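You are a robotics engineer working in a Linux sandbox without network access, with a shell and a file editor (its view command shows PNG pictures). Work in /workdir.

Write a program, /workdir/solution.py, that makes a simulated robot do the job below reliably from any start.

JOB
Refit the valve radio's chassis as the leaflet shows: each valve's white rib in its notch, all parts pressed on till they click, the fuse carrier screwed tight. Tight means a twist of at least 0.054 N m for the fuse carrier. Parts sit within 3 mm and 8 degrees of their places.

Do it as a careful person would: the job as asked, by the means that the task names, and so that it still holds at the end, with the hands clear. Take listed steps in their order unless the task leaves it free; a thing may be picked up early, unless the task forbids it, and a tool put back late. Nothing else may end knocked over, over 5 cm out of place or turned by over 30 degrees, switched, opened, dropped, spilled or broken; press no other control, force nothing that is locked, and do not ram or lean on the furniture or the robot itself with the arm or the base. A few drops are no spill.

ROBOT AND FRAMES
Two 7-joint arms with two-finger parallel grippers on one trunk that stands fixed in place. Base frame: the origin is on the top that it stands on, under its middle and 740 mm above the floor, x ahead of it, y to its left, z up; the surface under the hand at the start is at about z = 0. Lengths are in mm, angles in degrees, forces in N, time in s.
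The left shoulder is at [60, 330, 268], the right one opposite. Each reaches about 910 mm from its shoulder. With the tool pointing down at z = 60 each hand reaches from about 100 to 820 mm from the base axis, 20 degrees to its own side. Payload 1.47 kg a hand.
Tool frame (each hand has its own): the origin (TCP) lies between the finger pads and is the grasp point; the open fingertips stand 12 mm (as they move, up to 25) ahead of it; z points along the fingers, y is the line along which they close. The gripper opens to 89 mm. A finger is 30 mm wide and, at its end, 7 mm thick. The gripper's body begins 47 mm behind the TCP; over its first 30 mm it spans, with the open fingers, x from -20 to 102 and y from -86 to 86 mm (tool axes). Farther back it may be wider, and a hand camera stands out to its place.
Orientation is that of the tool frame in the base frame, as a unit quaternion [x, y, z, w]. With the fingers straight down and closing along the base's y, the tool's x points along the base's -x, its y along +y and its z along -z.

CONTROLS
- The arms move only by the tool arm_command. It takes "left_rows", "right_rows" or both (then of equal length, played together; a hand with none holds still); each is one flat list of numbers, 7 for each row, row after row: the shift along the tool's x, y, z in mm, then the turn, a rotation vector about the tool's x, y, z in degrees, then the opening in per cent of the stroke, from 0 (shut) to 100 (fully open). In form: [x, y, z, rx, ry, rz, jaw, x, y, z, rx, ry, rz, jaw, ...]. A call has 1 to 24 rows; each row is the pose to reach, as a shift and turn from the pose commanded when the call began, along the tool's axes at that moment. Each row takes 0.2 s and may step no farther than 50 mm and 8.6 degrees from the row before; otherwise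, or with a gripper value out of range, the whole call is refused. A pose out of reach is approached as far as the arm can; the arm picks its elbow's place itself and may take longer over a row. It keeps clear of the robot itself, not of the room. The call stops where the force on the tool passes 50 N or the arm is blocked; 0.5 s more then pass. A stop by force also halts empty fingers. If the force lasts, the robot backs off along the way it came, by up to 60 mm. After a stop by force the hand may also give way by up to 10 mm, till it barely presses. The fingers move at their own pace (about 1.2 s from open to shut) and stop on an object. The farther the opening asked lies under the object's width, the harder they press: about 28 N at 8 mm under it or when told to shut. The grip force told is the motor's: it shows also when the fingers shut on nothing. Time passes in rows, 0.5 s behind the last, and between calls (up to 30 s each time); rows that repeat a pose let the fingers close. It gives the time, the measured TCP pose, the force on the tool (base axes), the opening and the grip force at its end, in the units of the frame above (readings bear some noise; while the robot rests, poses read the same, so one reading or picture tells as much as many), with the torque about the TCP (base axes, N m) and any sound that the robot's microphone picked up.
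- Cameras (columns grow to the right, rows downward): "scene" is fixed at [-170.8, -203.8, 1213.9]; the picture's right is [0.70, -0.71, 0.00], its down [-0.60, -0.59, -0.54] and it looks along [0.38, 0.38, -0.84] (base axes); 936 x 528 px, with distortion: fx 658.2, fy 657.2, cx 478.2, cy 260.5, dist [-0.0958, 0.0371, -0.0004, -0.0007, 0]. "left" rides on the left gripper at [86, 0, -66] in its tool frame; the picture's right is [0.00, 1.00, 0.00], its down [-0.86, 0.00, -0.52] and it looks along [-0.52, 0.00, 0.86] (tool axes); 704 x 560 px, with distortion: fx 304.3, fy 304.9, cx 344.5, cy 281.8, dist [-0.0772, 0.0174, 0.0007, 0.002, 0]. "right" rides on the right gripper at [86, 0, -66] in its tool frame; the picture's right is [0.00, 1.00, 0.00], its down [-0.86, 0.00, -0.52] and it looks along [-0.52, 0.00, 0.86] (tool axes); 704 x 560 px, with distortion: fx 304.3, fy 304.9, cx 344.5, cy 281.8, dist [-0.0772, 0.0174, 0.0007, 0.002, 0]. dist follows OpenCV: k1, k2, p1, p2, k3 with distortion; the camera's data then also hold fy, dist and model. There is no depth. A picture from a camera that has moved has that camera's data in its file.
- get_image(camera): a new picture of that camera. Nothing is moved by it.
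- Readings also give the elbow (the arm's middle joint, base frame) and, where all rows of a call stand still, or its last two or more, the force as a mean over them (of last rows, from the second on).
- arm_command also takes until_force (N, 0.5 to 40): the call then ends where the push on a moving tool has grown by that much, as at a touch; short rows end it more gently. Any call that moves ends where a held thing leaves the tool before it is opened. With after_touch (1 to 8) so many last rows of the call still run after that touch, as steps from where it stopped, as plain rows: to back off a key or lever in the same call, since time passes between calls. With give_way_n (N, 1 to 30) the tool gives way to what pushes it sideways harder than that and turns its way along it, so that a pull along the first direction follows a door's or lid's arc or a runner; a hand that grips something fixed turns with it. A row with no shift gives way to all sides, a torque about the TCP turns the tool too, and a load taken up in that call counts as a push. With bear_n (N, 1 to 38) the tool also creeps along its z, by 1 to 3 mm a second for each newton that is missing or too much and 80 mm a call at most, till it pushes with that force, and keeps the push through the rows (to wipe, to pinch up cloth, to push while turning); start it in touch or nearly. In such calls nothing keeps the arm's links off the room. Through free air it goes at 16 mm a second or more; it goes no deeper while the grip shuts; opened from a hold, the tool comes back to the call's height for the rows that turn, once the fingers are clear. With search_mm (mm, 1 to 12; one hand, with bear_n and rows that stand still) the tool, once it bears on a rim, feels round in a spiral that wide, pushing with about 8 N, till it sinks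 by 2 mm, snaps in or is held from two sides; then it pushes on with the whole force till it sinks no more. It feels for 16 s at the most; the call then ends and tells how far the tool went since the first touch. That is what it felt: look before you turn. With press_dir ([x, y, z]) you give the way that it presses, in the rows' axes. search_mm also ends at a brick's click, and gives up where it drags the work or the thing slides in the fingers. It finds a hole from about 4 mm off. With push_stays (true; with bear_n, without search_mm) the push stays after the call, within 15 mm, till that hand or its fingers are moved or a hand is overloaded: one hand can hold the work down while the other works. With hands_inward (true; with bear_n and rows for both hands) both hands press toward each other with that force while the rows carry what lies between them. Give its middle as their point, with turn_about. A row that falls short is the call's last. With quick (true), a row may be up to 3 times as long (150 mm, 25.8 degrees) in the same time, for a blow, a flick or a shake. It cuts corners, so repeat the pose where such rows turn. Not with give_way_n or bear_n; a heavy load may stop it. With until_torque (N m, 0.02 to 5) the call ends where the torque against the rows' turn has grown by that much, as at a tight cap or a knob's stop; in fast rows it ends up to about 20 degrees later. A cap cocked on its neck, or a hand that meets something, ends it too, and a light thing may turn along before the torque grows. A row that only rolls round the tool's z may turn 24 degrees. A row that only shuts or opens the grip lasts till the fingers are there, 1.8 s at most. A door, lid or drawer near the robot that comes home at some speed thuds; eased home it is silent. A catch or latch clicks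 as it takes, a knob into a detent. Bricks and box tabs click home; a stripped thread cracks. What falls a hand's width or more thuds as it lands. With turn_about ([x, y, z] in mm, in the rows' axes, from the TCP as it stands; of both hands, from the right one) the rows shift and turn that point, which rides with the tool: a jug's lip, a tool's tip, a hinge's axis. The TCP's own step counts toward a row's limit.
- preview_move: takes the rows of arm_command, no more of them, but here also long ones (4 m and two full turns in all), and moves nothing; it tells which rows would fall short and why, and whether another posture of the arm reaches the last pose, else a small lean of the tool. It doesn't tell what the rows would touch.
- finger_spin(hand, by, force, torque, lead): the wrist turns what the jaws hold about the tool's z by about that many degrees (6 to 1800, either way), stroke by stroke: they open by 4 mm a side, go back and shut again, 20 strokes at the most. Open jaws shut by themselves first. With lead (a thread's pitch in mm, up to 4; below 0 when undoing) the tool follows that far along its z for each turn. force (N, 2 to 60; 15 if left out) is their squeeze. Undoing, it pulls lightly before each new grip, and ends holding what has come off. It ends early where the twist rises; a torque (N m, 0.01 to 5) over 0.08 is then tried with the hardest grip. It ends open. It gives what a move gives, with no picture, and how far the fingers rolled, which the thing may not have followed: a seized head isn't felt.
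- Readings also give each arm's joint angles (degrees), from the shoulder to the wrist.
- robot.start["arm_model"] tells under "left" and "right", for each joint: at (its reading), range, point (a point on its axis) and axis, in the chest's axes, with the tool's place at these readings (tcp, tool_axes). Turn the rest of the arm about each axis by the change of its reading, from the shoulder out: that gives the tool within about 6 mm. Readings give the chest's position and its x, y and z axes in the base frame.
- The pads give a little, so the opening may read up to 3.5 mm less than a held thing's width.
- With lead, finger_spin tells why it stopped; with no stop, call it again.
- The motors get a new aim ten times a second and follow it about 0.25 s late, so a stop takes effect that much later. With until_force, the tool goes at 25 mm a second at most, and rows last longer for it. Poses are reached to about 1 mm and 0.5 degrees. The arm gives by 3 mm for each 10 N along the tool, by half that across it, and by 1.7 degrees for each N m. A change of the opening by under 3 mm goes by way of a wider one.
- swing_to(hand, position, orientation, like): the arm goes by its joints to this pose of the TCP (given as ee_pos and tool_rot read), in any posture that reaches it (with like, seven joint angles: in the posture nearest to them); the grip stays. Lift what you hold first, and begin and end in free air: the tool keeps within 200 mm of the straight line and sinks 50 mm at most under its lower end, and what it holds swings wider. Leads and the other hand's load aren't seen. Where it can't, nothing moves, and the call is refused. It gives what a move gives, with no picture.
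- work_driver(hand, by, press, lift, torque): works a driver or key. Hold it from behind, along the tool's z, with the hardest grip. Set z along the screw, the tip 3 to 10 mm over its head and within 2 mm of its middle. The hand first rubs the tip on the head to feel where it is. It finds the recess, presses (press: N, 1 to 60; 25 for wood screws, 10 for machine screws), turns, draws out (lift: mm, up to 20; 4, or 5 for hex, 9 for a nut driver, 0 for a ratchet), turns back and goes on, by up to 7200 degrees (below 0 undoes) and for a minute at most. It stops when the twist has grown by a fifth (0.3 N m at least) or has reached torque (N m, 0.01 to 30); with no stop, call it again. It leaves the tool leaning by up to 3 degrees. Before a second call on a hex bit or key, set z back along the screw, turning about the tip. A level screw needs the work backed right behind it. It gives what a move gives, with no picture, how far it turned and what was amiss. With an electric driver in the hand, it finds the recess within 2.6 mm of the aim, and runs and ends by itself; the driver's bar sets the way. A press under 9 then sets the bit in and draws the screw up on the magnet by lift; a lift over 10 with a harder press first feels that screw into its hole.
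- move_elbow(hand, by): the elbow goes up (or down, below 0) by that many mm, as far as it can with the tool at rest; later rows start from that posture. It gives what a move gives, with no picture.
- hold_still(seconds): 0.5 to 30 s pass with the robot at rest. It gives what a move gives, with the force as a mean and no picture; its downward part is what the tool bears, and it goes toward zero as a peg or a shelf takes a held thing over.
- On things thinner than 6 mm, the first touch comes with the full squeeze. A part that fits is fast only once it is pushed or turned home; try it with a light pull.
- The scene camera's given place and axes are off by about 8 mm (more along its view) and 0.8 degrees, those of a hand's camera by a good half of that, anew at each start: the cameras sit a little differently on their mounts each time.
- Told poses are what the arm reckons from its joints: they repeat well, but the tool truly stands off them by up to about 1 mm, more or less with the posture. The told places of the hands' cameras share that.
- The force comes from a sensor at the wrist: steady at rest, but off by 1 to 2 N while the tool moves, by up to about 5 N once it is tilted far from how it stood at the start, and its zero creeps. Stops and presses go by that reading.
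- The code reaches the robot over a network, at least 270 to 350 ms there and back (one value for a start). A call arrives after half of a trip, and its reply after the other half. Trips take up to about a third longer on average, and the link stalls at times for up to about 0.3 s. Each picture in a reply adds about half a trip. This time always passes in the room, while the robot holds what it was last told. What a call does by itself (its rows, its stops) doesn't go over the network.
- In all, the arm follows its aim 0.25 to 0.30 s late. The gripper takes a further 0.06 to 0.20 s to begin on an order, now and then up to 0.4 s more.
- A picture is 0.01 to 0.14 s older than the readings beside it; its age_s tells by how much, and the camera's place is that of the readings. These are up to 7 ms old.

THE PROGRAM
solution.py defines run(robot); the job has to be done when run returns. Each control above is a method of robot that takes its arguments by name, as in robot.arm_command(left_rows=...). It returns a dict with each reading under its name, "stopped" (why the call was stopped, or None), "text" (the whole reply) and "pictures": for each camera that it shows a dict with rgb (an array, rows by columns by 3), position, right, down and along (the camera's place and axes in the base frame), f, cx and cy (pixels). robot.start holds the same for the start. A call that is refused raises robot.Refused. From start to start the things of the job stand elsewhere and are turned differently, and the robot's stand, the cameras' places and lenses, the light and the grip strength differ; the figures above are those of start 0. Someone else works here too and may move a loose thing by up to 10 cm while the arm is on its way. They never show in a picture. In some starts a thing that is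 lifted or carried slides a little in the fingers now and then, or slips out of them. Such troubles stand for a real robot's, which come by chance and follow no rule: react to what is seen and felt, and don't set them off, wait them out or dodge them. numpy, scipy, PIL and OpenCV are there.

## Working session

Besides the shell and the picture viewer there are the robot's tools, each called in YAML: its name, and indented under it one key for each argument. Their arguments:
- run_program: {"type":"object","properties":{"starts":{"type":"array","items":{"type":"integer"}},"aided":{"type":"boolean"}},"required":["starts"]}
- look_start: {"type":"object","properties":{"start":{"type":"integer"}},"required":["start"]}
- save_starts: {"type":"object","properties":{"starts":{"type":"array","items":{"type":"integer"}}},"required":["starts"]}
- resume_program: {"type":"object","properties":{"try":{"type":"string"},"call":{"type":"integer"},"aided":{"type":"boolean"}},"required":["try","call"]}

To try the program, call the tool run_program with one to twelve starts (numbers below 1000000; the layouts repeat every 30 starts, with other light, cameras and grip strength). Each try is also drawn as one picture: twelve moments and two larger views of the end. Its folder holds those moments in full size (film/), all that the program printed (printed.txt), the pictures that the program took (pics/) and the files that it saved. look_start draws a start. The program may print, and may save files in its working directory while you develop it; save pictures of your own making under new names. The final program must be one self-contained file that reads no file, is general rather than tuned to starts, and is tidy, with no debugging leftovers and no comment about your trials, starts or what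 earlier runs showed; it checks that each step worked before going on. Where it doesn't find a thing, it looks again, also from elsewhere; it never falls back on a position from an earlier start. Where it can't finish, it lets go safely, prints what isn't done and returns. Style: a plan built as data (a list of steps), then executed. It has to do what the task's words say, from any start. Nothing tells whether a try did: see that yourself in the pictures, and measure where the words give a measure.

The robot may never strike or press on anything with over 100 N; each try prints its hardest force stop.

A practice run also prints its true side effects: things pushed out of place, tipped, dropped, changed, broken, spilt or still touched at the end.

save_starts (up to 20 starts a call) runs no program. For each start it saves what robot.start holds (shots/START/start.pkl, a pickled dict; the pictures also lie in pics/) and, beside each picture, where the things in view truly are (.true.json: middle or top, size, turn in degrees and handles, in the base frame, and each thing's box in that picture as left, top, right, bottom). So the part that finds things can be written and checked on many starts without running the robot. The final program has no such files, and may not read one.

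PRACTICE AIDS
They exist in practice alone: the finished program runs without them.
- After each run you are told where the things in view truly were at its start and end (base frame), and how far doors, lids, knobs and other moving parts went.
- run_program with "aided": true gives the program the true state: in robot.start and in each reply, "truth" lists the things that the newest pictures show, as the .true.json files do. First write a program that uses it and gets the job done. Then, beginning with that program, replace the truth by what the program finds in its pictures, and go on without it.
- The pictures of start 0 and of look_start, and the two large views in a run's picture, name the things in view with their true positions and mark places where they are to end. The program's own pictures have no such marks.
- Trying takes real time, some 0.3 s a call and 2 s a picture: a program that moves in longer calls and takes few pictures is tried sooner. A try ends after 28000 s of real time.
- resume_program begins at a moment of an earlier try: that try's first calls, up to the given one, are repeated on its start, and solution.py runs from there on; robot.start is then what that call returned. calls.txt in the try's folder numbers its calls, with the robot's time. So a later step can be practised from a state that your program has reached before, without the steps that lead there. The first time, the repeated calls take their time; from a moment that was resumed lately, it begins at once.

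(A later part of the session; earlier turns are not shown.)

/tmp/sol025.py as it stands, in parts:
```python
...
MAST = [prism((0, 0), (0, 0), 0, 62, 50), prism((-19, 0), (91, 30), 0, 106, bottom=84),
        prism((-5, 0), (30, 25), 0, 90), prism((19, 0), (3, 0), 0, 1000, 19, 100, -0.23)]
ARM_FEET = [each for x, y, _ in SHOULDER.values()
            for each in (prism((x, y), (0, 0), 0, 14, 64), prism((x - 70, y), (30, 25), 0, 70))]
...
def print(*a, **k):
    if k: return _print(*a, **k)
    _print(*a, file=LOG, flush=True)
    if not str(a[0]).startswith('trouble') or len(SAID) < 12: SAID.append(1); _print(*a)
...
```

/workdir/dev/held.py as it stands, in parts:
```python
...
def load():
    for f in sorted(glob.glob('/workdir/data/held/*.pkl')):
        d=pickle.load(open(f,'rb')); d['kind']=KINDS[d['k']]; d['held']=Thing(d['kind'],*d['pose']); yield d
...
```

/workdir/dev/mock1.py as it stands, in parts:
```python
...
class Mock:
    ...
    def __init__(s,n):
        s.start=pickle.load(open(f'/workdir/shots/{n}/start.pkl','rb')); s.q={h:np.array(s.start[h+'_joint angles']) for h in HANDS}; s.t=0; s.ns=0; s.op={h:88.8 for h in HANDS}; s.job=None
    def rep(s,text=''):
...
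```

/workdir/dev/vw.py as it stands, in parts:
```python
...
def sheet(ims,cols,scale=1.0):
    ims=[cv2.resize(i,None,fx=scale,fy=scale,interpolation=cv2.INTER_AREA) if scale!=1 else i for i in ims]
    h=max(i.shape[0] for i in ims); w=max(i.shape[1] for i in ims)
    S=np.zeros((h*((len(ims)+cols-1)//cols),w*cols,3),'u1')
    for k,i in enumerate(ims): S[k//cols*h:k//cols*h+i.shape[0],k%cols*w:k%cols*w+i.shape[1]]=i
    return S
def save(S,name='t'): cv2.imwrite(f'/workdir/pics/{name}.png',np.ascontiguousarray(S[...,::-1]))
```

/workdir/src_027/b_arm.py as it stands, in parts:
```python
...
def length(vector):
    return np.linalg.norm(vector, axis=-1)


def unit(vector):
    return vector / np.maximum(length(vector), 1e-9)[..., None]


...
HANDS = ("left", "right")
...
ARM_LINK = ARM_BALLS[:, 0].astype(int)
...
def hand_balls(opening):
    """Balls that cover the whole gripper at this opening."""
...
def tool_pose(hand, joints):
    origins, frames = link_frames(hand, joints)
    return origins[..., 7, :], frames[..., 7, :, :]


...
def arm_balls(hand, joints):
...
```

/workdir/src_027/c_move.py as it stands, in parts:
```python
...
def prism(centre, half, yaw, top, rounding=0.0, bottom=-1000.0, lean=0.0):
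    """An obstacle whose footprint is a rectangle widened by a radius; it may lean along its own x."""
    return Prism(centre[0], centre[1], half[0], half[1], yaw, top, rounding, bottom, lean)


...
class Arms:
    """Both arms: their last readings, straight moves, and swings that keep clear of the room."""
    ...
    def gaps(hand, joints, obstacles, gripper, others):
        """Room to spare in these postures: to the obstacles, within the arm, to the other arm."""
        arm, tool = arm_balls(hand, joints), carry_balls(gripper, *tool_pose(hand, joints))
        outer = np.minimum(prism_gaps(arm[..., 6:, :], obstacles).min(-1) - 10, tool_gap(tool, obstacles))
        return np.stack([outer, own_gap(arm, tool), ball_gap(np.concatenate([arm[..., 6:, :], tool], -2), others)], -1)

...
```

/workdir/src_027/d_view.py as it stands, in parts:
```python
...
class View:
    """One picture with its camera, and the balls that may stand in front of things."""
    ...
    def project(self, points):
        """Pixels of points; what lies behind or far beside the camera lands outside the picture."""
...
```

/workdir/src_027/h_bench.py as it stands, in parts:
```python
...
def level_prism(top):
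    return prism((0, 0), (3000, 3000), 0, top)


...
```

```bash
cd /workdir; sed -n 193,232p runs/027_start298/log.txt | cut -c1-330; grep -c REFUSED runs/027_start298/log.txt; sed -n 176,196p runs/027_start298/calls.txt; sed -n 645,662p runs/027_start298/log.txt | cut -c1-250
```

```text
   182 arm_c l 400.8  [ 54.8 192.5 175.0] F [0.4 0.5 0.5] M -0.07 0.08 0.0 o 21.1 23.9 
== fit purple coil [284.1   4.9  44.9] tcp z 86.9
   183 swing l 407.1  [-31.1 166.8 209.3] F [ 0.5 -0.1  0.2] M 0.02 0.11 0.0 o 21.1 23.7 
   184 swing l 408.5  [-119.3  185.2  263.7] F [0.4 0.1 0.0] M 0.0 0.11 -0.03 o 21.1 24.0 
   185 swing l 409.8  [-186.2  247.9  333.2] F [ 0.3 -0.4  0.0] M 0.05 0.09 -0.08 o 21.1 24.1 
   186 swing l 411.3  [-174.6  277.8  305.2] F [ 0.6 -0.3  0.2] M 0.04 0.11 -0.06 o 21.1 24.0 
   187 swing l 412.6  [-167.3  311.9  283.8] F [ 0.4 -0.2  0.1] M 0.01 0.06 -0.05 o 21.1 24.0 
   188 swing l 415.1  [-163.4  340.1  273.5] F [ 0.1 -0.2  0.0] M 0.01 0.02 -0.05 o 21.1 23.6 the arm was blocked (upper arm on someth the left upper arm leant on something, up to 76 N hardest press of base, trunk or arm so far: 71 N stops so far: 1 stopped (left hand): the arm was blocked (upper arm on something outside); the c
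trouble: the left arm's swing was stopped: stopped (left hand): the arm was blocked (upper arm on something outside); the commanded pose is now the measured one
== set down
   189 swing l 418.3  [-132.5  343.5  307.2] F [ 0.3 -0.2  0.1] M 0.01 0.04 -0.04 o 21.1 23.5 the arm was blocked (upper arm on someth the left upper arm leant on something, up to 73 N hardest press of base, trunk or arm so far: 72 N stops so far: 2 stopped (left hand): the arm was blocked (upper arm on something outside); the c
trouble: the left arm's swing was stopped: stopped (left hand): the arm was blocked (upper arm on something outside); the commanded pose is now the measured one
== set down
   190 swing l 421.6  [-114.8  314.0  294.4] F [0.1 0.0 0.0] M 0.0 0.04 -0.03 o 21.1 23.9  hardest press of base, trunk or arm so far: 72 N stops so far: 2
   191 swing l 422.9  [-101.9  288.7  280.0] F [0.0 0.1 0.2] M -0.02 0.02 -0.03 o 21.1 23.2  hardest press of base, trunk or arm so far: 72 N stops so far: 2
   192 swing l 425.2  [-89.3 267.1 272.4] F [ 0.3 -0.1  0.2] M 0.0 0.05 -0.03 o 21.1 23.9 the arm was blocked; the commanded pose  the left upper arm leant on something, up to 44 N hardest press of base, trunk or arm so far: 72 N stops so far: 3 stopped (left hand): the arm was blocked; the commanded pose is now the measured one
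trouble: the left arm's swing was stopped: stopped (left hand): the arm was blocked; the commanded pose is now the measured one
== set down
   193 swing l 428.8  [-96.0 317.7 242.1] F [ 0.4 -0.2  0.0] M 0.02 0.05 -0.02 o 21.1 24.3 the arm was blocked (upper arm on someth the left upper arm leant on something, up to 24 N hardest press of base, trunk or arm so far: 72 N stops so far: 4 stopped (left hand): the arm was blocked (upper arm on something outside); the comm
trouble: the left arm's swing was stopped: stopped (left hand): the arm was blocked (upper arm on something outside); the commanded pose is now the measured one
== set down
   194 swing l 430.2  [-95.8 316.5 242.8] F [ 0.5 -0.1  0.2] M 0.01 0.05 -0.01 o 21.1 24.0 the arm was blocked (upper arm on someth the left upper arm leant on something, up to 32 N hardest press of base, trunk or arm so far: 72 N stops so far: 5 stopped (left hand): the arm was blocked (upper arm on something outside); the comm
trouble: the left arm's swing was stopped: stopped (left hand): the arm was blocked (upper arm on something outside); the commanded pose is now the measured one
== set down
   195 swing l 432.0  [-94.9 318.6 252.7] F [ 0.4 -0.3  0.3] M 0.02 0.04 -0.03 o 21.1 24.1 the arm was blocked (upper arm on someth the left upper arm leant on something, up to 37 N hardest press of base, trunk or arm so far: 72 N stops so far: 6 stopped (left hand): the arm was blocked (upper arm on something outside); the comm
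trouble: the left arm's swing was stopped: stopped (left hand): the arm was blocked (upper arm on something outside); the commanded pose is now the measured one
== set down
   196 swing l 433.7  [-94.3 345.7 253.1] F [ 0.6 -0.2  0.5] M 0.0 0.04 0.0 o 21.1 23.3  the left upper arm leant on something, up to 14 N hardest press of base, trunk or arm so far: 72 N stops so far: 6
   197 swing l 435.0  [-90.0 372.0 252.8] F [ 0.3 -0.5  0.2] M 0.05 0.03 -0.01 o 21.1 24.5  hardest press of base, trunk or arm so far: 72 N stops so far: 6
   198 swing l 436.4  [-78.5 300.1 249.3] F [ 0.3 -0.1  0.3] M 0.0 0.03 0.0 o 21.1 23.8  hardest press of base, trunk or arm so far: 72 N stops so far: 6
   199 swing l 437.7  [-37.3 228.3 231.4] F [ 0.2 -0.1  0.1] M 0.0 0.02 0.0 o 21.1 24.2  hardest press of base, trunk or arm so far: 72 N stops so far: 6
   200 swing l 439.2  [ 38.9 178.7 204.9] F [ 0.1 -0.3  0.3] M 0.02 0.0 0.0 o 21.1 24.4  hardest press of base, trunk or arm so far: 72 N stops so far: 6
   201 swing l 440.7  [ 85.4 144.6 220.1] F [0.1 0.1 0.3] M -0.03 0.0 -0.01 o 21.1 23.8  hardest press of base, trunk or arm so far: 72 N stops so far: 6
   202 swing l 441.9  [139.8 123.4 235.0] F [0.2 0.3 0.3] M -0.06 0.0 -0.01 o 21.1 24.1  hardest press of base, trunk or arm so far: 72 N stops so far: 6
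   203 swing l 443.4  [196.8 114.8 248.4] F [ 0.3 -0.2  0.1] M 0.03 0.02 0.0 o 21.1 23.9  hardest press of base, trunk or arm so far: 72 N stops so far: 6
   204 swing l 444.8  [256.3 118.1 258.9] F [0.2 0.0 0.3] M 0.0 0.01 -0.01 o 21.1 23.7  hardest press of base, trunk or arm so far: 72 N stops so far: 6
   205 swing l 447.4  [514.1 324.5 223.7] F [0.2 0.1 0.1] M -0.01 0.0 -0.02 o 21.1 24.1  hardest press of base, trunk or arm so far: 72 N stops so far: 6
   206 swing l 449.0  [573.6 384.3 173.6] F [ 0.0 -0.2  0.4] M 0.0 -0.02 -0.03 o 21.1 23.9  hardest press of base, trunk or arm so far: 72 N stops so far: 6
   207 look l chassis 0/0  held true-est(tool) no truth cpu 0.3
   208 arm_c l 455.6 {'until_force': 4} [573.3 383.4  54.8] F [ 0.3 -0.2  0.2] M 0.0 0.02 -0.02 o 21.1 24.4  hardest press of base, trunk or arm so far: 72 N stops so far: 6
4
176 396.7 s arm_command
177 398.5 s arm_command
178 400.8 s arm_command
179 407.1 s swing_to
180 408.5 s swing_to
181 409.8 s swing_to
182 411.3 s swing_to
183 412.6 s swing_to
184 415.1 s swing_to
185 418.3 s swing_to
186 421.6 s swing_to
187 422.9 s swing_to
188 425.2 s swing_to
189 428.8 s swing_to
190 430.2 s swing_to
191 432.0 s swing_to
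192 433.7 s swing_to
193 435.0 s swing_to
194 436.4 s swing_to
195 437.7 s swing_to
196 439.2 s swing_to
   581 arm_c l 1276.7  [420.2  20.3 200.9] F [0.4 0.3 0.4] M -0.02 0.08 0.0 o 43.7 0.0  hardest press of base, trunk or arm so far: 72 N stops so far: 6
   582 look l chassis 145/172 [-0.3  0.3  0.1] target true-est [0.4 0.8 0.2] yaw -3.6 tilt 0 doubt 0.0 trust 0.0 UNSEEN cpu 0.4
== pick black valve left [116.0 168.5   0.0] pitch 30 cost 48 standing
   583 swing l 1281.1  [396.4 -46.6 295.0] F [0.7 0.1 0.6] M 0.0 0.1 -0.02 o 43.7 0.0  hardest press of base, trunk or arm so far: 72 N stops so far: 6
   584 swing l 1283.0  [146.8  23.2 383.7] F [0.4 0.4 0.6] M -0.02 0.07 0.02 o 43.7 0.1  hardest press of base, trunk or arm so far: 72 N stops so far: 6
   585 swing l 1284.4  [111.9  75.7 403.2] F [0.1 0.3 0.6] M -0.01 0.04 0.0 o 43.7 0.1  hardest press of base, trunk or arm so far: 72 N stops so far: 6
   586 swing l 1285.8  [100.8 126.1 413.9] F [0.4 0.6 0.3] M -0.03 0.06 0.0 o 43.7 0.0  hardest press of base, trunk or arm so far: 72 N stops so far: 6
   587 swing l 1287.1  [109.9 166.1 418.5] F [0.3 0.3 0.5] M 0.01 0.06 0.01 o 43.7 0.1  hardest press of base, trunk or arm so far: 72 N stops so far: 6
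   588 swing l 1288.5  [ 94.4 150.0 355.8] F [0.4 0.3 0.5] M 0.0 0.09 0.02 o 43.7 0.1  hardest press of base, trunk or arm so far: 72 N stops so far: 6
   589 swing l 1289.9  [ 73.7 147.1 288.4] F [0.5 0.2 0.8] M 0.02 0.14 0.03 o 43.7 0.1  hardest press of base, trunk or arm so far: 72 N stops so far: 6
   590 swing l 1291.2  [ 50.2 158.9 218.5] F [0.5 0.3 0.6] M 0.02 0.12 0.0 o 43.7 0.0  hardest press of base, trunk or arm so far: 72 N stops so far: 6
   591 swing l 1292.5  [ 80.4 159.5 218.2] F [0.2 0.1 0.8] M 0.03 0.1 0.02 o 43.7 0.1  hardest press of base, trunk or arm so far: 72 N stops so far: 6
   592 swing l 1294.7  [ 97.0 162.3 217.7] F [0.1 0.3 0.8] M -0.01 0.07 0.01 o 43.7 0.0 the arm was blocked (upper arm on someth the left upper arm leant on something, up to 46 N hardest press of base, trunk or arm so far: 72 N stops so far: 7 stoppe
trouble: the left arm's swing was stopped: stopped (left hand): the arm was blocked (upper arm on something outside); the commanded pose is now the measured one
== pick black valve left [116.0 168.5   0.0] pitch 30 cost 14 standing
   593 swing l 1297.3  [ 74.1 159.1 217.5] F [0.5 0.3 0.6] M 0.0 0.12 0.01 o 43.7 0.0  hardest press of base, trunk or arm so far: 72 N stops so far: 7
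   594 swing l 1298.7  [ 50.5 159.0 218.5] F [0.3 0.2 0.5] M 0.03 0.09 0.01 o 43.7 0.0  hardest press of base, trunk or arm so far: 72 N stops so far: 7
   595 swing l 1300.1  [ 65.5 147.2 288.0] F [0.4 0.5 0.7] M -0.02 0.12 0.0 o 43.7 0.0  hardest press of base, trunk or arm so far: 72 N stops so far: 7
```

View /workdir/runs/029_start298/film.png

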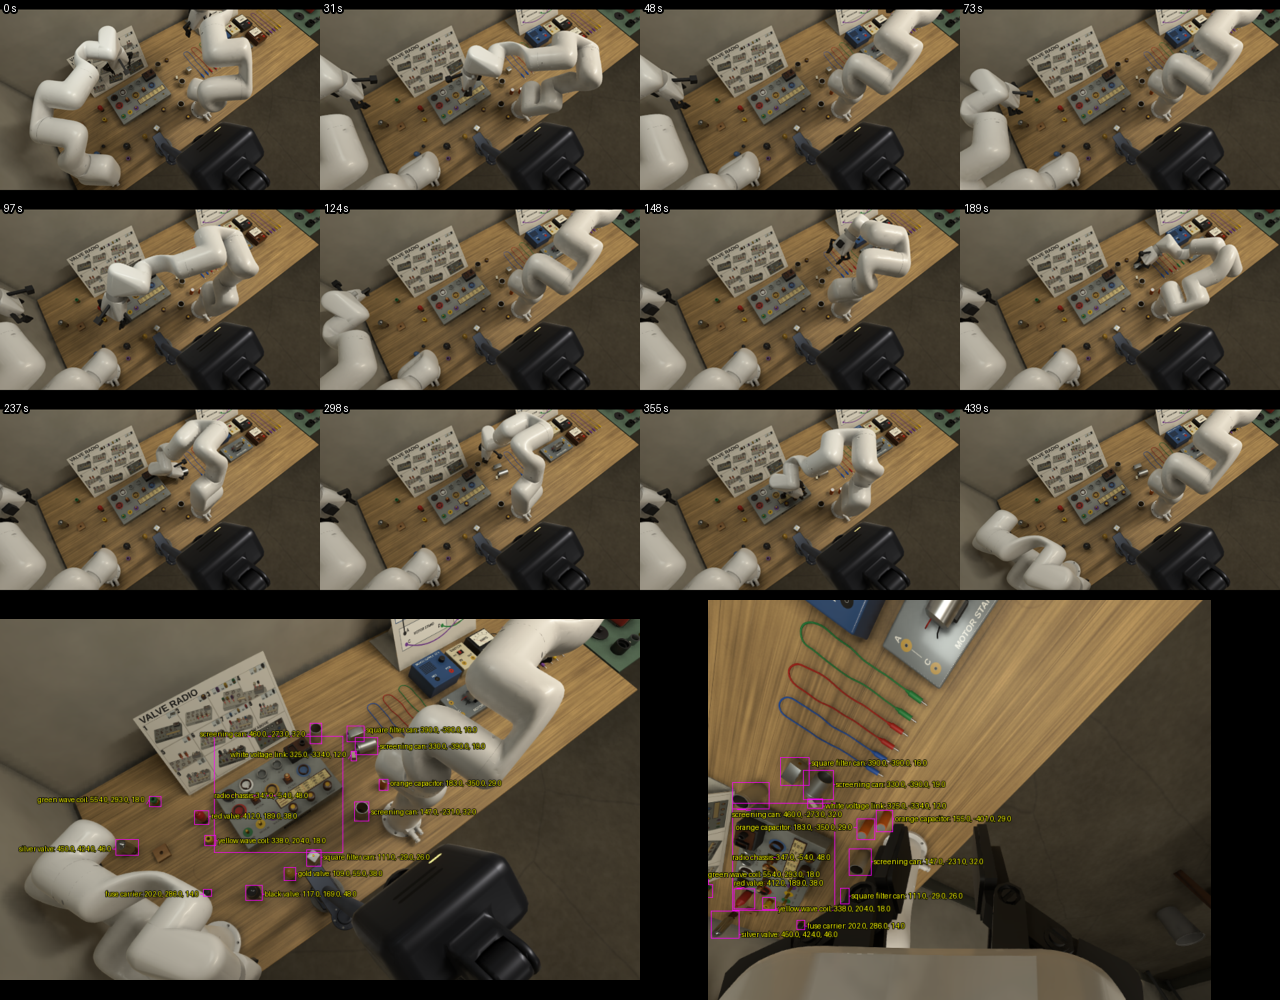

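```bash
cd /workdir/dev; cat > t79.py <<'EOF'
from mock1 import *
walls = [prism((1731, 0), (1000, 3000), 0, 3000), prism((0, 1549), (3000, 1000), 0, 3000), level_prism(100)] + MAST + ARM_FEET
oth=arm_balls('right',np.array([-60,-20,0,110,0,90,0.]))
for q2,q4 in ((-25,140),(-25,150),(-30,150),(-30,140),(-20,150)):
  print(q2,q4)
  for q1 in range(40,175,15):
    q=np.array([q1,q2,0,q4,0,180-q2-q4,0.]); print('  ',q1,Arms.gaps('left',q,walls,hand_balls(20),oth).round(),tool_pose('left',q)[0].round(),(arm_balls('left',q)@(0,1,0,1)).max().round())
q=np.array([152.9,-82.2,-10.3,161.9,3.6,89.3,1.8]); print(arm_balls('left',q).round())
M=pickle.load(open('/workdir/runs/027_start298/moves.pkl','rb'))
for x in M:
    if x[1]=='left' and x[5][0]>90: print(x[0],x[5],(arm_balls('left',x[5])@(0,1,0,1)).max().round(),(arm_balls('left',x[5])@(0,1,0,1)).argmax())
EOF
OMP_NUM_THREADS=1 python3 t79.py; sed -n 662,690p ../runs/027_start298/log.txt | cut -c1-150
```

```text
-25 140
   40 [ 51. 151. 321.] [323. 110. 234.] 488.0
   55 [ 53. 151. 228.] [257.  49. 234.] 486.0
   70 [ 62. 151. 130.] [177.   8. 234.] 477.0
   85 [ 52. 151.  86.] [ 90. -12. 234.] 479.0
   100 [-28. 151. 127.] [  0.  -8. 234.] 478.0
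   115 [-54. 151. 206.] [-85.  19. 234.] 470.0
   130 [ 16. 151. 274.] [-160.   67.  234.] 467.0
   145 [ 65. 151. 331.] [-221.  133.  234.] 471.0
   160 [ 69. 151. 399.] [-262.  213.  234.] 470.0
-25 150
   40 [ 51. 134. 331.] [309. 121. 176.] 488.0
   55 [ 51. 134. 238.] [246.  64. 176.] 486.0
   70 [ 51. 134. 148.] [171.  25. 176.] 477.0
   85 [ 36. 134. 118.] [ 88.   6. 176.] 479.0
   100 [-41. 134. 161.] [  4.  10. 176.] 478.0
   115 [-37. 134. 224.] [-77.  36. 176.] 470.0
   130 [ 28. 134. 290.] [-149.   81.  176.] 467.0
   145 [ 51. 134. 340.] [-206.  144.  176.] 471.0
   160 [ 51. 134. 402.] [-245.  219.  176.] 470.0
-30 150
   40 [ 35. 134. 332.] [298. 131. 197.] 504.0
   55 [ 32. 134. 240.] [238.  76. 197.] 507.0
   70 [ 39. 134. 156.] [166.  38. 197.] 500.0
   85 [ 38. 134. 128.] [ 87.  21. 197.] 501.0
   100 [-25. 134. 162.] [  6.  24. 197.] 500.0
   115 [-24. 134. 233.] [-71.  49. 197.] 490.0
   130 [ 30. 134. 296.] [-139.   92.  197.] 473.0
   145 [ 62. 134. 342.] [-194.  152.  197.] 477.0
   160 [ 66. 134. 400.] [-232.  224.  197.] 473.0
-30 140
   40 [ 35. 151. 325.] [308. 122. 257.] 504.0
   55 [ 32. 151. 235.] [245.  65. 257.] 507.0
   70 [ 39. 151. 139.] [171.  26. 257.] 500.0
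   85 [ 38. 151. 100.] [ 88.   8. 257.] 501.0
   100 [-23. 151. 138.] [  4.  12. 257.] 500.0
   115 [-34. 151. 208.] [-77.  37. 257.] 490.0
   130 [ 19. 151. 285.] [-148.   82.  257.] 473.0
   145 [ 62. 151. 336.] [-205.  145.  257.] 477.0
   160 [ 66. 151. 398.] [-244.  219.  257.] 473.0
-20 150
   40 [ 29. 134. 329.] [318. 113. 153.] 472.0
   55 [ 29. 134. 236.] [253.  54. 153.] 466.0
   70 [ 29. 134. 144.] [175.  13. 153.] 453.0
   85 [ 23. 134. 114.] [ 89.  -6. 153.] 457.0
   100 [-38. 134. 159.] [  1.  -2. 153.] 456.0
   115 [-49. 134. 218.] [-83.  24. 153.] 450.0
   130 [ 24. 134. 286.] [-157.   72.  153.] 460.0
   145 [ 29. 134. 340.] [-216.  137.  153.] 466.0
   160 [ 29. 134. 406.] [-257.  215.  153.] 467.0
[[ 60. 330.  28.  52.]
 [ 60. 330.  73.  48.]
 [ 60. 330. 118.  48.]
 [ 60. 330. 163.  48.]
 [ 60. 330. 213.  48.]
 [ 60. 330. 268.  52.]
 [ 40. 370. 268.  52.]
 [ 20. 408. 268.  50.]
 [ 68. 433. 275.  48.]
 [125. 453. 284.  48.]
 [170. 398. 286.  50.]
 [214. 409. 292.  48.]
 [261. 433. 299.  48.]
 [300. 450. 320.  48.]
 [316. 451. 358.  50.]
 [340. 408. 350.  50.]
 [354. 382. 345.  48.]
 [320. 356. 393.  42.]
 [286. 349. 437.  46.]
 [260. 402. 449.  46.]
 [216. 376. 458.  44.]
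 [173. 351. 467.  44.]
 [149. 308. 468.  34.]
 [122. 253. 469.  32.]
 [ 69. 228. 480.  42.]
 [ 44. 275. 494.  44.]
 [ 19. 249. 498.  44.]
 [-14. 234. 531.  44.]
 [-26. 239. 489.  44.]
 [-37. 244. 450.  42.]]
178 [128.7 -28.6 -20.4 170.6 -22.4  67.4  -7.5] 471.0 9
180 [128.5 -20.2 -21.3 171.6 -23.2  58.   -6.9] 459.0 9
182 [129.  -44.4 -15.1 160.7 -17.7  92.9 -10.1] 516.0 13
   595 swing l 1300.1  [ 65.5 147.2 288.0] F [0.4 0.5 0.7] M -0.02 0.12 0.0 o 43.7 0.0  hardest press of base, trunk or arm so far: 72 N stops so far:
   596 swing l 1301.4  [ 82.4 149.3 354.9] F [0.3 0.2 0.5] M 0.02 0.07 0.01 o 43.7 0.0  hardest press of base, trunk or arm so far: 72 N stops so far:
   597 swing l 1302.7  [ 96.9 162.1 417.7] F [0.4 0.1 0.5] M 0.04 0.09 0.04 o 43.7 0.0  hardest press of base, trunk or arm so far: 72 N stops so far:
   598 swing l 1304.2  [ 71.2 126.5 394.2] F [0.4 0.4 0.5] M -0.02 0.07 0.0 o 43.7 0.1  hardest press of base, trunk or arm so far: 72 N stops so far:
   599 swing l 1305.5  [ 58.9  82.0 370.4] F [0.4 0.2 0.5] M 0.01 0.07 0.02 o 43.7 0.0  hardest press of base, trunk or arm so far: 72 N stops so far:
   600 swing l 1306.9  [ 62.6  31.8 347.0] F [0.4 0.0 0.6] M 0.02 0.09 0.02 o 43.7 0.0  hardest press of base, trunk or arm so far: 72 N stops so far:
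   601 swing l 1308.2  [ 86.9 -19.4 325.4] F [0.5 0.5 0.4] M -0.05 0.09 0.01 o 43.7 0.0  hardest press of base, trunk or arm so far: 72 N stops so far
   602 swing l 1309.7  [114.9  67.9 262.7] F [0.6 0.0 0.8] M 0.01 0.07 0.02 o 43.7 0.0  hardest press of base, trunk or arm so far: 72 N stops so far:
   603 swing l 1311.2  [118.6 162.0 218.2] F [ 0.5 -0.1  0.9] M 0.0 0.02 0.03 o 43.7 0.0  hardest press of base, trunk or arm so far: 72 N stops so fa
   604 arm_c l 1313.1  [118.5 161.7 218.3] F [0.3 0.0 0.7] M 0.01 -0.01 0.01 o 51.5 0.1  hardest press of base, trunk or arm so far: 72 N stops so far
   605 look l chassis 0/0  target true-est [-1.4  0.2  0.0] yaw -0.5 tilt 0 doubt 0.6 trust 4.0 cpu 0.3
   606 arm_c l 1316.2  [119.7 163.7 130.4] F [0.5 0.3 0.7] M -0.05 0.01 0.03 o 51.5 0.1  hardest press of base, trunk or arm so far: 72 N stops so far
   607 look l chassis 0/0  target true-est [-0.8  0.1  0.0] yaw -0.5 tilt 0 doubt 0.5 trust 4.0 cpu 0.2
   608 arm_c l 1320.8 {'until_force': 4} [119.6 163.5  74.3] F [0.5 0.1 0.9] M -0.02 0.03 0.04 o 51.5 0.0  hardest press of base, trunk or arm so far:
   609 arm_c l 1322.5  [119.6 163.5  74.5] F [0.5 0.1 1.5] M -0.03 0.03 0.03 o 41.0 24.0  hardest press of base, trunk or arm so far: 72 N stops so fa
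   610 arm_c l 1325.0  [119.6 163.0 219.3] F [0.3 0.0 0.2] M 0.0 -0.01 0.01 o 41.0 23.7  hardest press of base, trunk or arm so far: 72 N stops so far
== fit black valve [419.9  83.2  44.8] tcp z 119.1
   611 swing l 1326.6  [183.5 122.2 250.1] F [0.1 0.1 0.3] M -0.03 -0.02 0.0 o 41.0 23.5  hardest press of base, trunk or arm so far: 72 N stops so fa
   612 swing l 1329.3  [419.5  77.1 305.7] F [0.0 0.1 0.7] M -0.06 -0.02 0.01 o 41.0 23.5  hardest press of base, trunk or arm so far: 72 N stops so f
   613 swing l 1331.4  [420.2  76.6 215.9] F [0.2 0.1 0.1] M 0.0 0.0 0.01 o 41.0 23.9  hardest press of base, trunk or arm so far: 72 N stops so far: 
   614 look l chassis 62/94 [0.1 0.2 0.5] held true-est(tool) [-0.4  0.2 -0.6] yaw -0.6 tilt 0 cpu 0.6
   615 arm_c l 1336.8 {'until_force': 4} [420.1  76.6 134.7] F [0.5 0.1 0.3] M -0.02 0.03 0.03 o 41.0 23.3  hardest press of base, trunk or arm so far
   616 arm_c l 1339.3 {'until_force': 4} [420.0  77.8 119.7] F [-0.7  2.8 -0.2] M -0.05 0.08 0.0 o 41.0 23.1 TOUCH; the commanded pose now lies on th 
   617 arm_c l 1340.9  [420.2  76.2 120.6] F [0.2 0.1 0.6] M -0.02 0.0 0.01 o 51.1 0.2  hardest press of base, trunk or arm so far: 72 N stops so far:
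   618 arm_c l 1342.7  [419.9  76.4 215.5] F [0.4 0.0 0.5] M 0.0 0.02 0.03 o 51.1 0.0  hardest press of base, trunk or arm so far: 72 N stops so far: 
   619 look l chassis 50/77 [-0.1  0.3  0.4] target true-est [ 0.8 -0.1  0.2] yaw -4.6 tilt 0 doubt 0.0 trust 0.0 UNSEEN cpu 0.6
== pick screening can left [ 460.1 -272.9    0.0] pitch 15 cost 12 standing
   620 swing l 1347.2  [ 460.7 -268.9  207.8] F [0.4 0.0 0.7] M 0.05 0.09 -0.02 o 51.1 0.1  hardest press of base, trunk or arm so far: 72 N stops so 
   621 arm_c l 1348.8  [ 460.5 -268.8  207.4] F [0.3 0.0 0.7] M 0.05 0.08 -0.01 o 49.1 0.1  hardest press of base, trunk or arm so far: 72 N stops so 
```

```bash
cd /workdir/dev; ls ../runs/029_start298/film ../runs/029_start298/ ../shots/28 ../shots/28/pics; cat ov.py | head -30; cat vw.py; grep -n "class View" -A45 ../src/d_view.py
```

```text
../runs/029_start298/:
calls.txt
film
film.png
printed.txt
solution.py

../runs/029_start298/film:
00_0s.png
01_31s.png
02_48s.png
03_73s.png
04_97s.png
05_124s.png
06_148s.png
07_189s.png
08_237s.png
09_298s.png
10_355s.png
11_439s.png

../shots/28:
pics
start.pkl

../shots/28/pics:
000_left.json
000_left.png
000_left.true.json
000_right.json
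000_right.png
000_right.true.json
000_scene.json
000_scene.png
000_scene.true.json
import sys; sys.path.insert(0,'dev')
from ba import *; from kin import *
BALLS=[(0,(0,0,-240),52),(0,(0,0,-180),48),(0,(0,0,-120),48),(0,(0,0,-60),48),(0,(0,0,0),52),(0,(0,55,0),52),(0,(0,95,0),50),
(1,(0,-55,90),48),(1,(0,-110,80),48),(1,(0,-130,35),50),(1,(0,-170,0),48),(2,(0,0,-65),48),(2,(25,0,-35),48),(2,(52,0,0),50),(2,(52,-50,0),50),(3,(0,0,90),48),
(3,(40,-50,80),44),(3,(70,-95,55),46),(3,(77,-130,10),44),(3,(77,-185,0),44),(4,(0,25,-110),34),(4,(0,60,-60),32),(4,(0,60,0),40),(4,(0,0,0),44),
(5,(35,0,-10),44),(5,(76,-10,0),46),(5,(76,45,0),42),(6,(0,0,0),42)]
ims=[]
for s in (13,2,24,19,22,18):
    d=pickle.load(open(f'shots/{s}/start.pkl','rb')); p=dict(d['pictures']['scene']); p['R']=np.array([p['right'],p['down'],p['along']]).T
    im=p['rgb'][:,:,::-1].copy()
    for h in SHOULDER:
        P,R=fk(h,d[h+'_joint angles'])
        for i,o,r in BALLS:
            c=P[i]+R[i]@(np.array(o,float)*(1 if h=='right' else [1,1,-1] if i in(1,3,5) else [1,-1,1])); v=c-p['position']; v/=np.linalg.norm(v); a=np.cross(v,[1,0,0]); a/=np.linalg.norm(a); b=np.cross(v,a); t=np.linspace(0,6.28,30)[:,None]
            if v@p['along']<.65: continue
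            cv2.polylines(im,[proj(p,c+r*(a*np.cos(t)+b*np.sin(t))).astype('i4')],1,[(0,0,255),(0,160,0),(255,0,0),(0,200,255),(255,0,255),(255,255,0),(0,0,0)][i],1,cv2.LINE_AA)
    ims.append(im)
cv2.imwrite('pics/t.png',np.vstack([np.hstack(ims[i:i+2]) for i in (0,2,4)]))
import pickle,glob,cv2,numpy as np
def folder(n): return (glob.glob(f'/workdir/runs/008_start{n}')+glob.glob(f'/workdir/runs/009_start{n}')+glob.glob(f'/workdir/runs/010_start{n}'))[0]
def views(n):
    V=pickle.load(open(folder(n)+'/views.pkl','rb'))
    for p in V: p['rgb']=cv2.imdecode(p['rgb'],1)
    return V
def sheet(ims,cols,scale=1.0):
    ims=[cv2.resize(i,None,fx=scale,fy=scale,interpolation=cv2.INTER_AREA) if scale!=1 else i for i in ims]
    h=max(i.shape[0] for i in ims); w=max(i.shape[1] for i in ims)
    S=np.zeros((h*((len(ims)+cols-1)//cols),w*cols,3),'u1')
    for k,i in enumerate(ims): S[k//cols*h:k//cols*h+i.shape[0],k%cols*w:k%cols*w+i.shape[1]]=i
    return S
def save(S,name='t'): cv2.imwrite(f'/workdir/pics/{name}.png',np.ascontiguousarray(S[...,::-1]))
4:class View:
5-    """One picture with its camera, and the balls that may stand in front of things."""
6-
7-    def __init__(self, camera, picture, screens, mount=np.zeros(6)):
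8-        self.camera, self.rgb = camera, picture["rgb"]
9-        self.size = np.array(self.rgb.shape[1::-1])
10-        self.focal, self.centre = np.array([picture["f"], picture["fy"]]), np.array([picture["cx"], picture["cy"]])
11-        self.lens = np.array(picture["dist"], float)
12-        axes = np.array([picture["right"], picture["down"], picture["along"]], float).T
13-        self.told = (np.array(picture["position"], float), Rotation.from_matrix(axes).as_matrix())
14-        self.correct(mount)
15-        self.smooth = cv2.GaussianBlur(self.rgb, (0, 0), 0.6)
16-        self.robot_depth = self.cover(screens)
17-
18-    def correct(self, offset):
19-        """Shift and turn the camera from its told place, in its own axes."""
20-        self.position, self.axes = self.told[0] + self.told[1] @ offset[:3], self.told[1] @ spin(offset[3:])
21-
22-    def project(self, points):
23-        """Pixels of points; what lies behind or far beside the camera lands outside the picture."""
24-        local = (points - self.position) @ self.axes
25-        depth = np.maximum(local[..., 2], np.hypot(local[..., 0], local[..., 1]) / 2.2 + 1e-3)
26-        x, y = local[..., 0] / depth, local[..., 1] / depth
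27-        k1, k2, p1, p2 = self.lens[:4]
28-        r2 = x * x + y * y
29-        radial = 1 + r2 * (k1 + k2 * r2)
30-        return self.centre + self.focal * np.stack([x * radial + 2 * p1 * x * y + p2 * (r2 + 2 * x * x),
31-                                                    y * radial + 2 * p2 * x * y + p1 * (r2 + 2 * y * y)], -1)
32-
33-    def rays(self, pixels):
34-        flat = ((np.asarray(pixels, float) - self.centre) / self.focal).reshape(-1, 1, 2)
35-        flat = cv2.undistortPointsIter(flat, np.eye(3), self.lens, None, None, (cv2.TERM_CRITERIA_COUNT, 20, 0))
36-        return unit(np.c_[flat[:, 0], np.ones(len(flat))] @ self.axes.T).reshape(np.shape(pixels)[:-1] + (3,))
37-
38-    def on_level(self, pixels, height):
39-        """Where the pixels' rays meet a level plane."""
40-        rays = self.rays(pixels)
41-        return self.position + rays * ((height - self.position[2]) / np.minimum(rays[..., 2], -0.05))[..., None]
42-
43-    def outline(self, points):
44-        return cv2.convexHull(self.project(points).astype(np.float32))[:, 0]
45-
46-    def cover(self, balls):
47-        """For each pixel, the distance of the nearest ball that covers it."""
48-        depth = np.full(self.rgb.shape[:2], 60000, np.uint16)
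49-        offsets = balls[:, :3] - self.position
```

```bash
cd /workdir/dev; cat > t80.py <<'EOF'
from mock1 import *
from vw import sheet,save
d=pickle.load(open('/workdir/shots/28/start.pkl','rb')); 
im=cv2.imread('/workdir/runs/029_start298/film/11_439s.png')[...,::-1].copy(); print(im.shape, d['pictures']['scene']['rgb'].shape, d['pictures']['scene']['position'])
import glob,json; print(glob.glob('/workdir/runs/027_start298/pics/*scene*'))
p=dict(d['pictures']['scene'])
v=View('scene',p,np.zeros((0,4))+0) if 0 else None
def draw(im,p,balls,S=3):
    v=View('scene',p,np.array([[0,0,-5000,1.]])); k=im.shape[1]/p['rgb'].shape[1]*S; im=cv2.resize(im,None,fx=S,fy=S,interpolation=cv2.INTER_CUBIC)
    for i,b in enumerate(balls):
        c,r=b[:3],b[3]; u=unit(c-v.position); a=unit(np.cross(u,[1,0,0])); bb=np.cross(u,a); t=np.linspace(0,6.28,30)[:,None]
        cv2.polylines(im,[(v.project(c+r*(a*np.cos(t)+bb*np.sin(t)))*k).astype('i4')],1,[(255,0,0),(0,160,0),(0,0,255),(255,200,0),(255,0,255),(0,255,255)][ARM_LINK[i]],1,cv2.LINE_AA)
    return im
q=np.array([152.9,-82.2,-10.3,161.9,3.6,89.3,1.8])
o=draw(im,p,arm_balls('left',q),2); h,w=o.shape[:2]; save(o[h//3:,:w//2])
EOF
OMP_NUM_THREADS=1 python3 t80.py
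```

```text
(400, 640, 3) (528, 936, 3) [-96.   -8.7 776.2]
['/workdir/runs/027_start298/pics/000_scene.png', '/workdir/runs/027_start298/pics/000_scene.json']
```

```bash
cd /workdir/dev; cat > t80.py <<'EOF'
from mock1 import *
from vw import sheet,save
def draw(im,v,balls,S=3):
    im=cv2.resize(im,None,fx=S,fy=S,interpolation=cv2.INTER_CUBIC)
    for i,b in enumerate(balls):
        if not 8<=i<=20: continue
        c,r=b[:3],b[3]; u=unit(c-v.position); a=unit(np.cross(u,[1,0,0])); bb=np.cross(u,a); t=np.linspace(0,6.28,30)[:,None]
        cv2.polylines(im,[(v.project(c+r*(a*np.cos(t)+bb*np.sin(t)))*S).astype('i4')],1,[(255,0,0),(0,160,0),(0,0,255),(255,200,0),(255,0,255),(0,255,255)][ARM_LINK[i]],1,cv2.LINE_AA)
    return im
ims=[]
for n in range(30):
    d=pickle.load(open(f'/workdir/shots/{n}/start.pkl','rb')); p=d['pictures']['scene']; v=View('scene',p,np.array([[0,0,-5000,1.]]))
    for h in HANDS:
        B=arm_balls(h,np.array(d[h+'_joint angles'])); c=v.project(B[14,:3])
        if 110<c[0]<820 and 90<c[1]<440:
            S=210/(v.focal[0]*135/length(B[14,:3]-v.position)); o=draw(p['rgb'],v,B,S); o=np.pad(o,((210,210),(210,210),(0,0))); x,y=(c*S).astype(int)
            o=o[y:y+420,x:x+420].copy(); cv2.putText(o,f'{n} {h}',(5,15),0,.5,(255,255,0)); ims.append(o)
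print(len(ims)); save(sheet(ims[:12],4,.85))
EOF
OMP_NUM_THREADS=1 python3 t80.py
```

```text
24
```

View /workdir/pics/t.png

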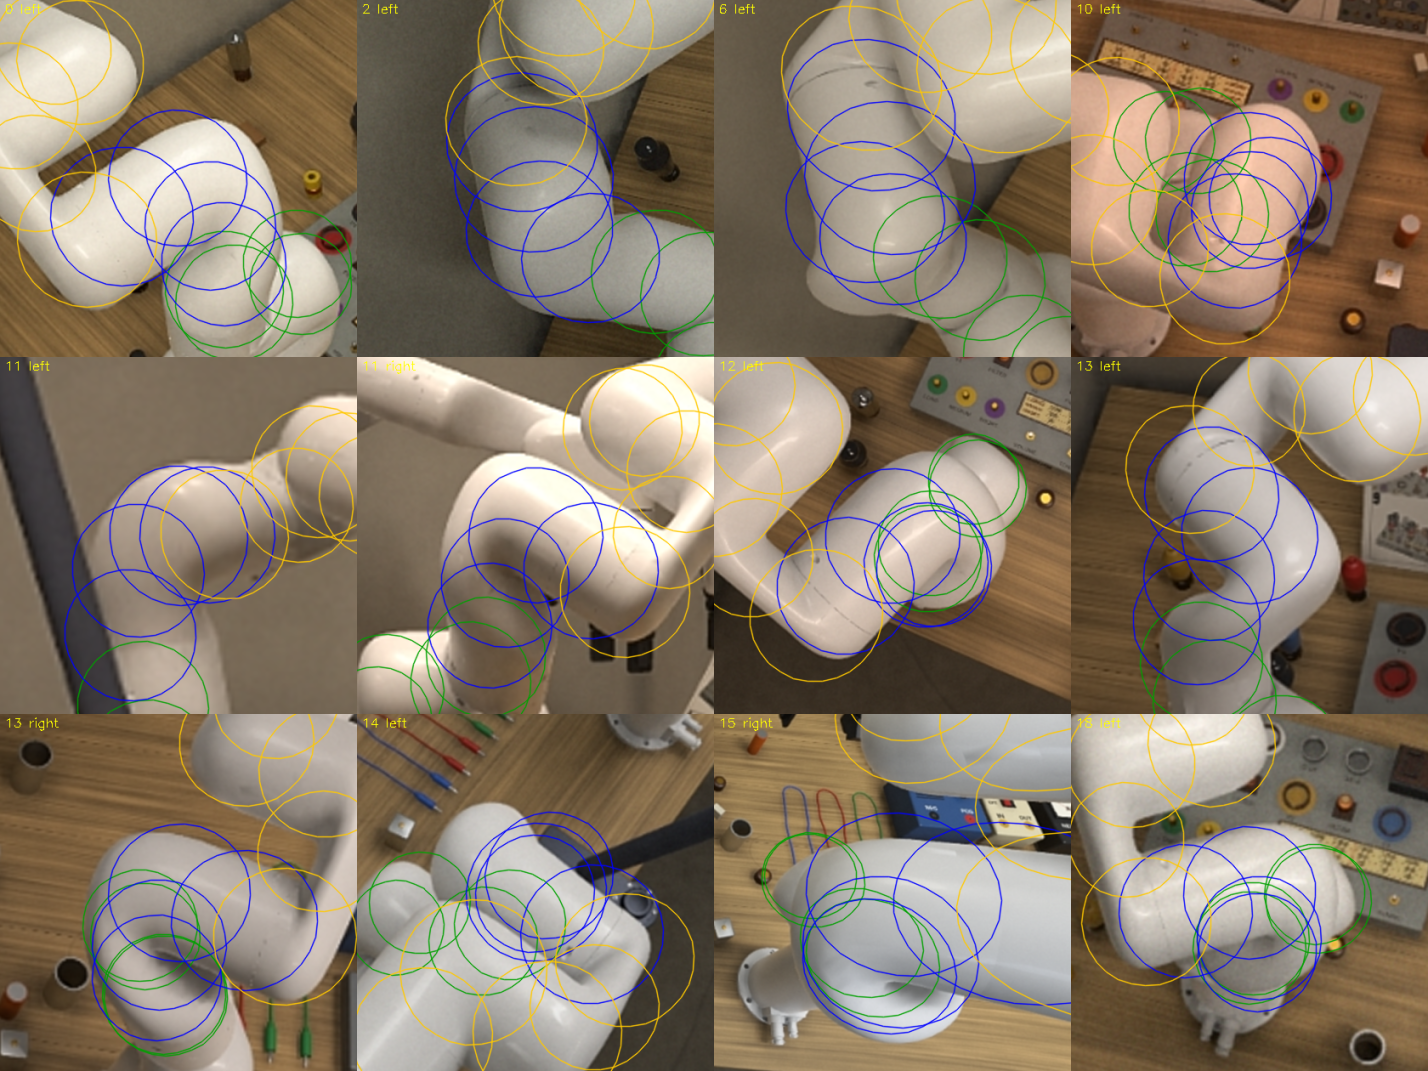

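```bash
cd /workdir/dev; cat > t81.py <<'EOF'
from mock1 import *
from vw import sheet,save
import glob,json
ims=[cv2.imread('/workdir/runs/029_start298/film/11_439s.png')[...,::-1]]
c=[]
for f in sorted(glob.glob('/workdir/runs/027_start298/pics/*.json')):
    if 'true' in f: continue
    j=json.load(open(f)); 
    if 'position' not in j: j=j.get('camera',j)
    P=np.array(j['position']); A=np.array([j['right'],j['down'],j['along']]).T
    l=(np.array([250,549,280])-P)@A
    if l[2]>0 and abs(l[0])<l[2]*1.0 and abs(l[1])<.8*l[2]: c.append((length(l[:2])/l[2],f))
c.sort(); print(c[:8])
for _,f in c[:5]: ims.append(cv2.imread(f.replace('.json','.png'))[...,::-1][:, :704])
save((255*(sheet(ims,3,.7)/255.)**.7).astype('u1'))
EOF
OMP_NUM_THREADS=1 python3 t81.py
```

```text
[(np.float64(0.5009017534583103), '/workdir/runs/027_start298/pics/090_right.json'), (np.float64(0.6006944210733103), '/workdir/runs/027_start298/pics/092_right.json'), (np.float64(0.7550902934682099), '/workdir/runs/027_start298/pics/675_left.json'), (np.float64(0.7563320443415471), '/workdir/runs/027_start298/pics/680_left.json'), (np.float64(0.895684719218054), '/workdir/runs/027_start298/pics/000_scene.json'), (np.float64(1.0249205214448731), '/workdir/runs/027_start298/pics/665_left.json'), (np.float64(1.0719431864937703), '/workdir/runs/027_start298/pics/501_right.json'), (np.float64(1.073178881520373), '/workdir/runs/027_start298/pics/507_right.json')]
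```

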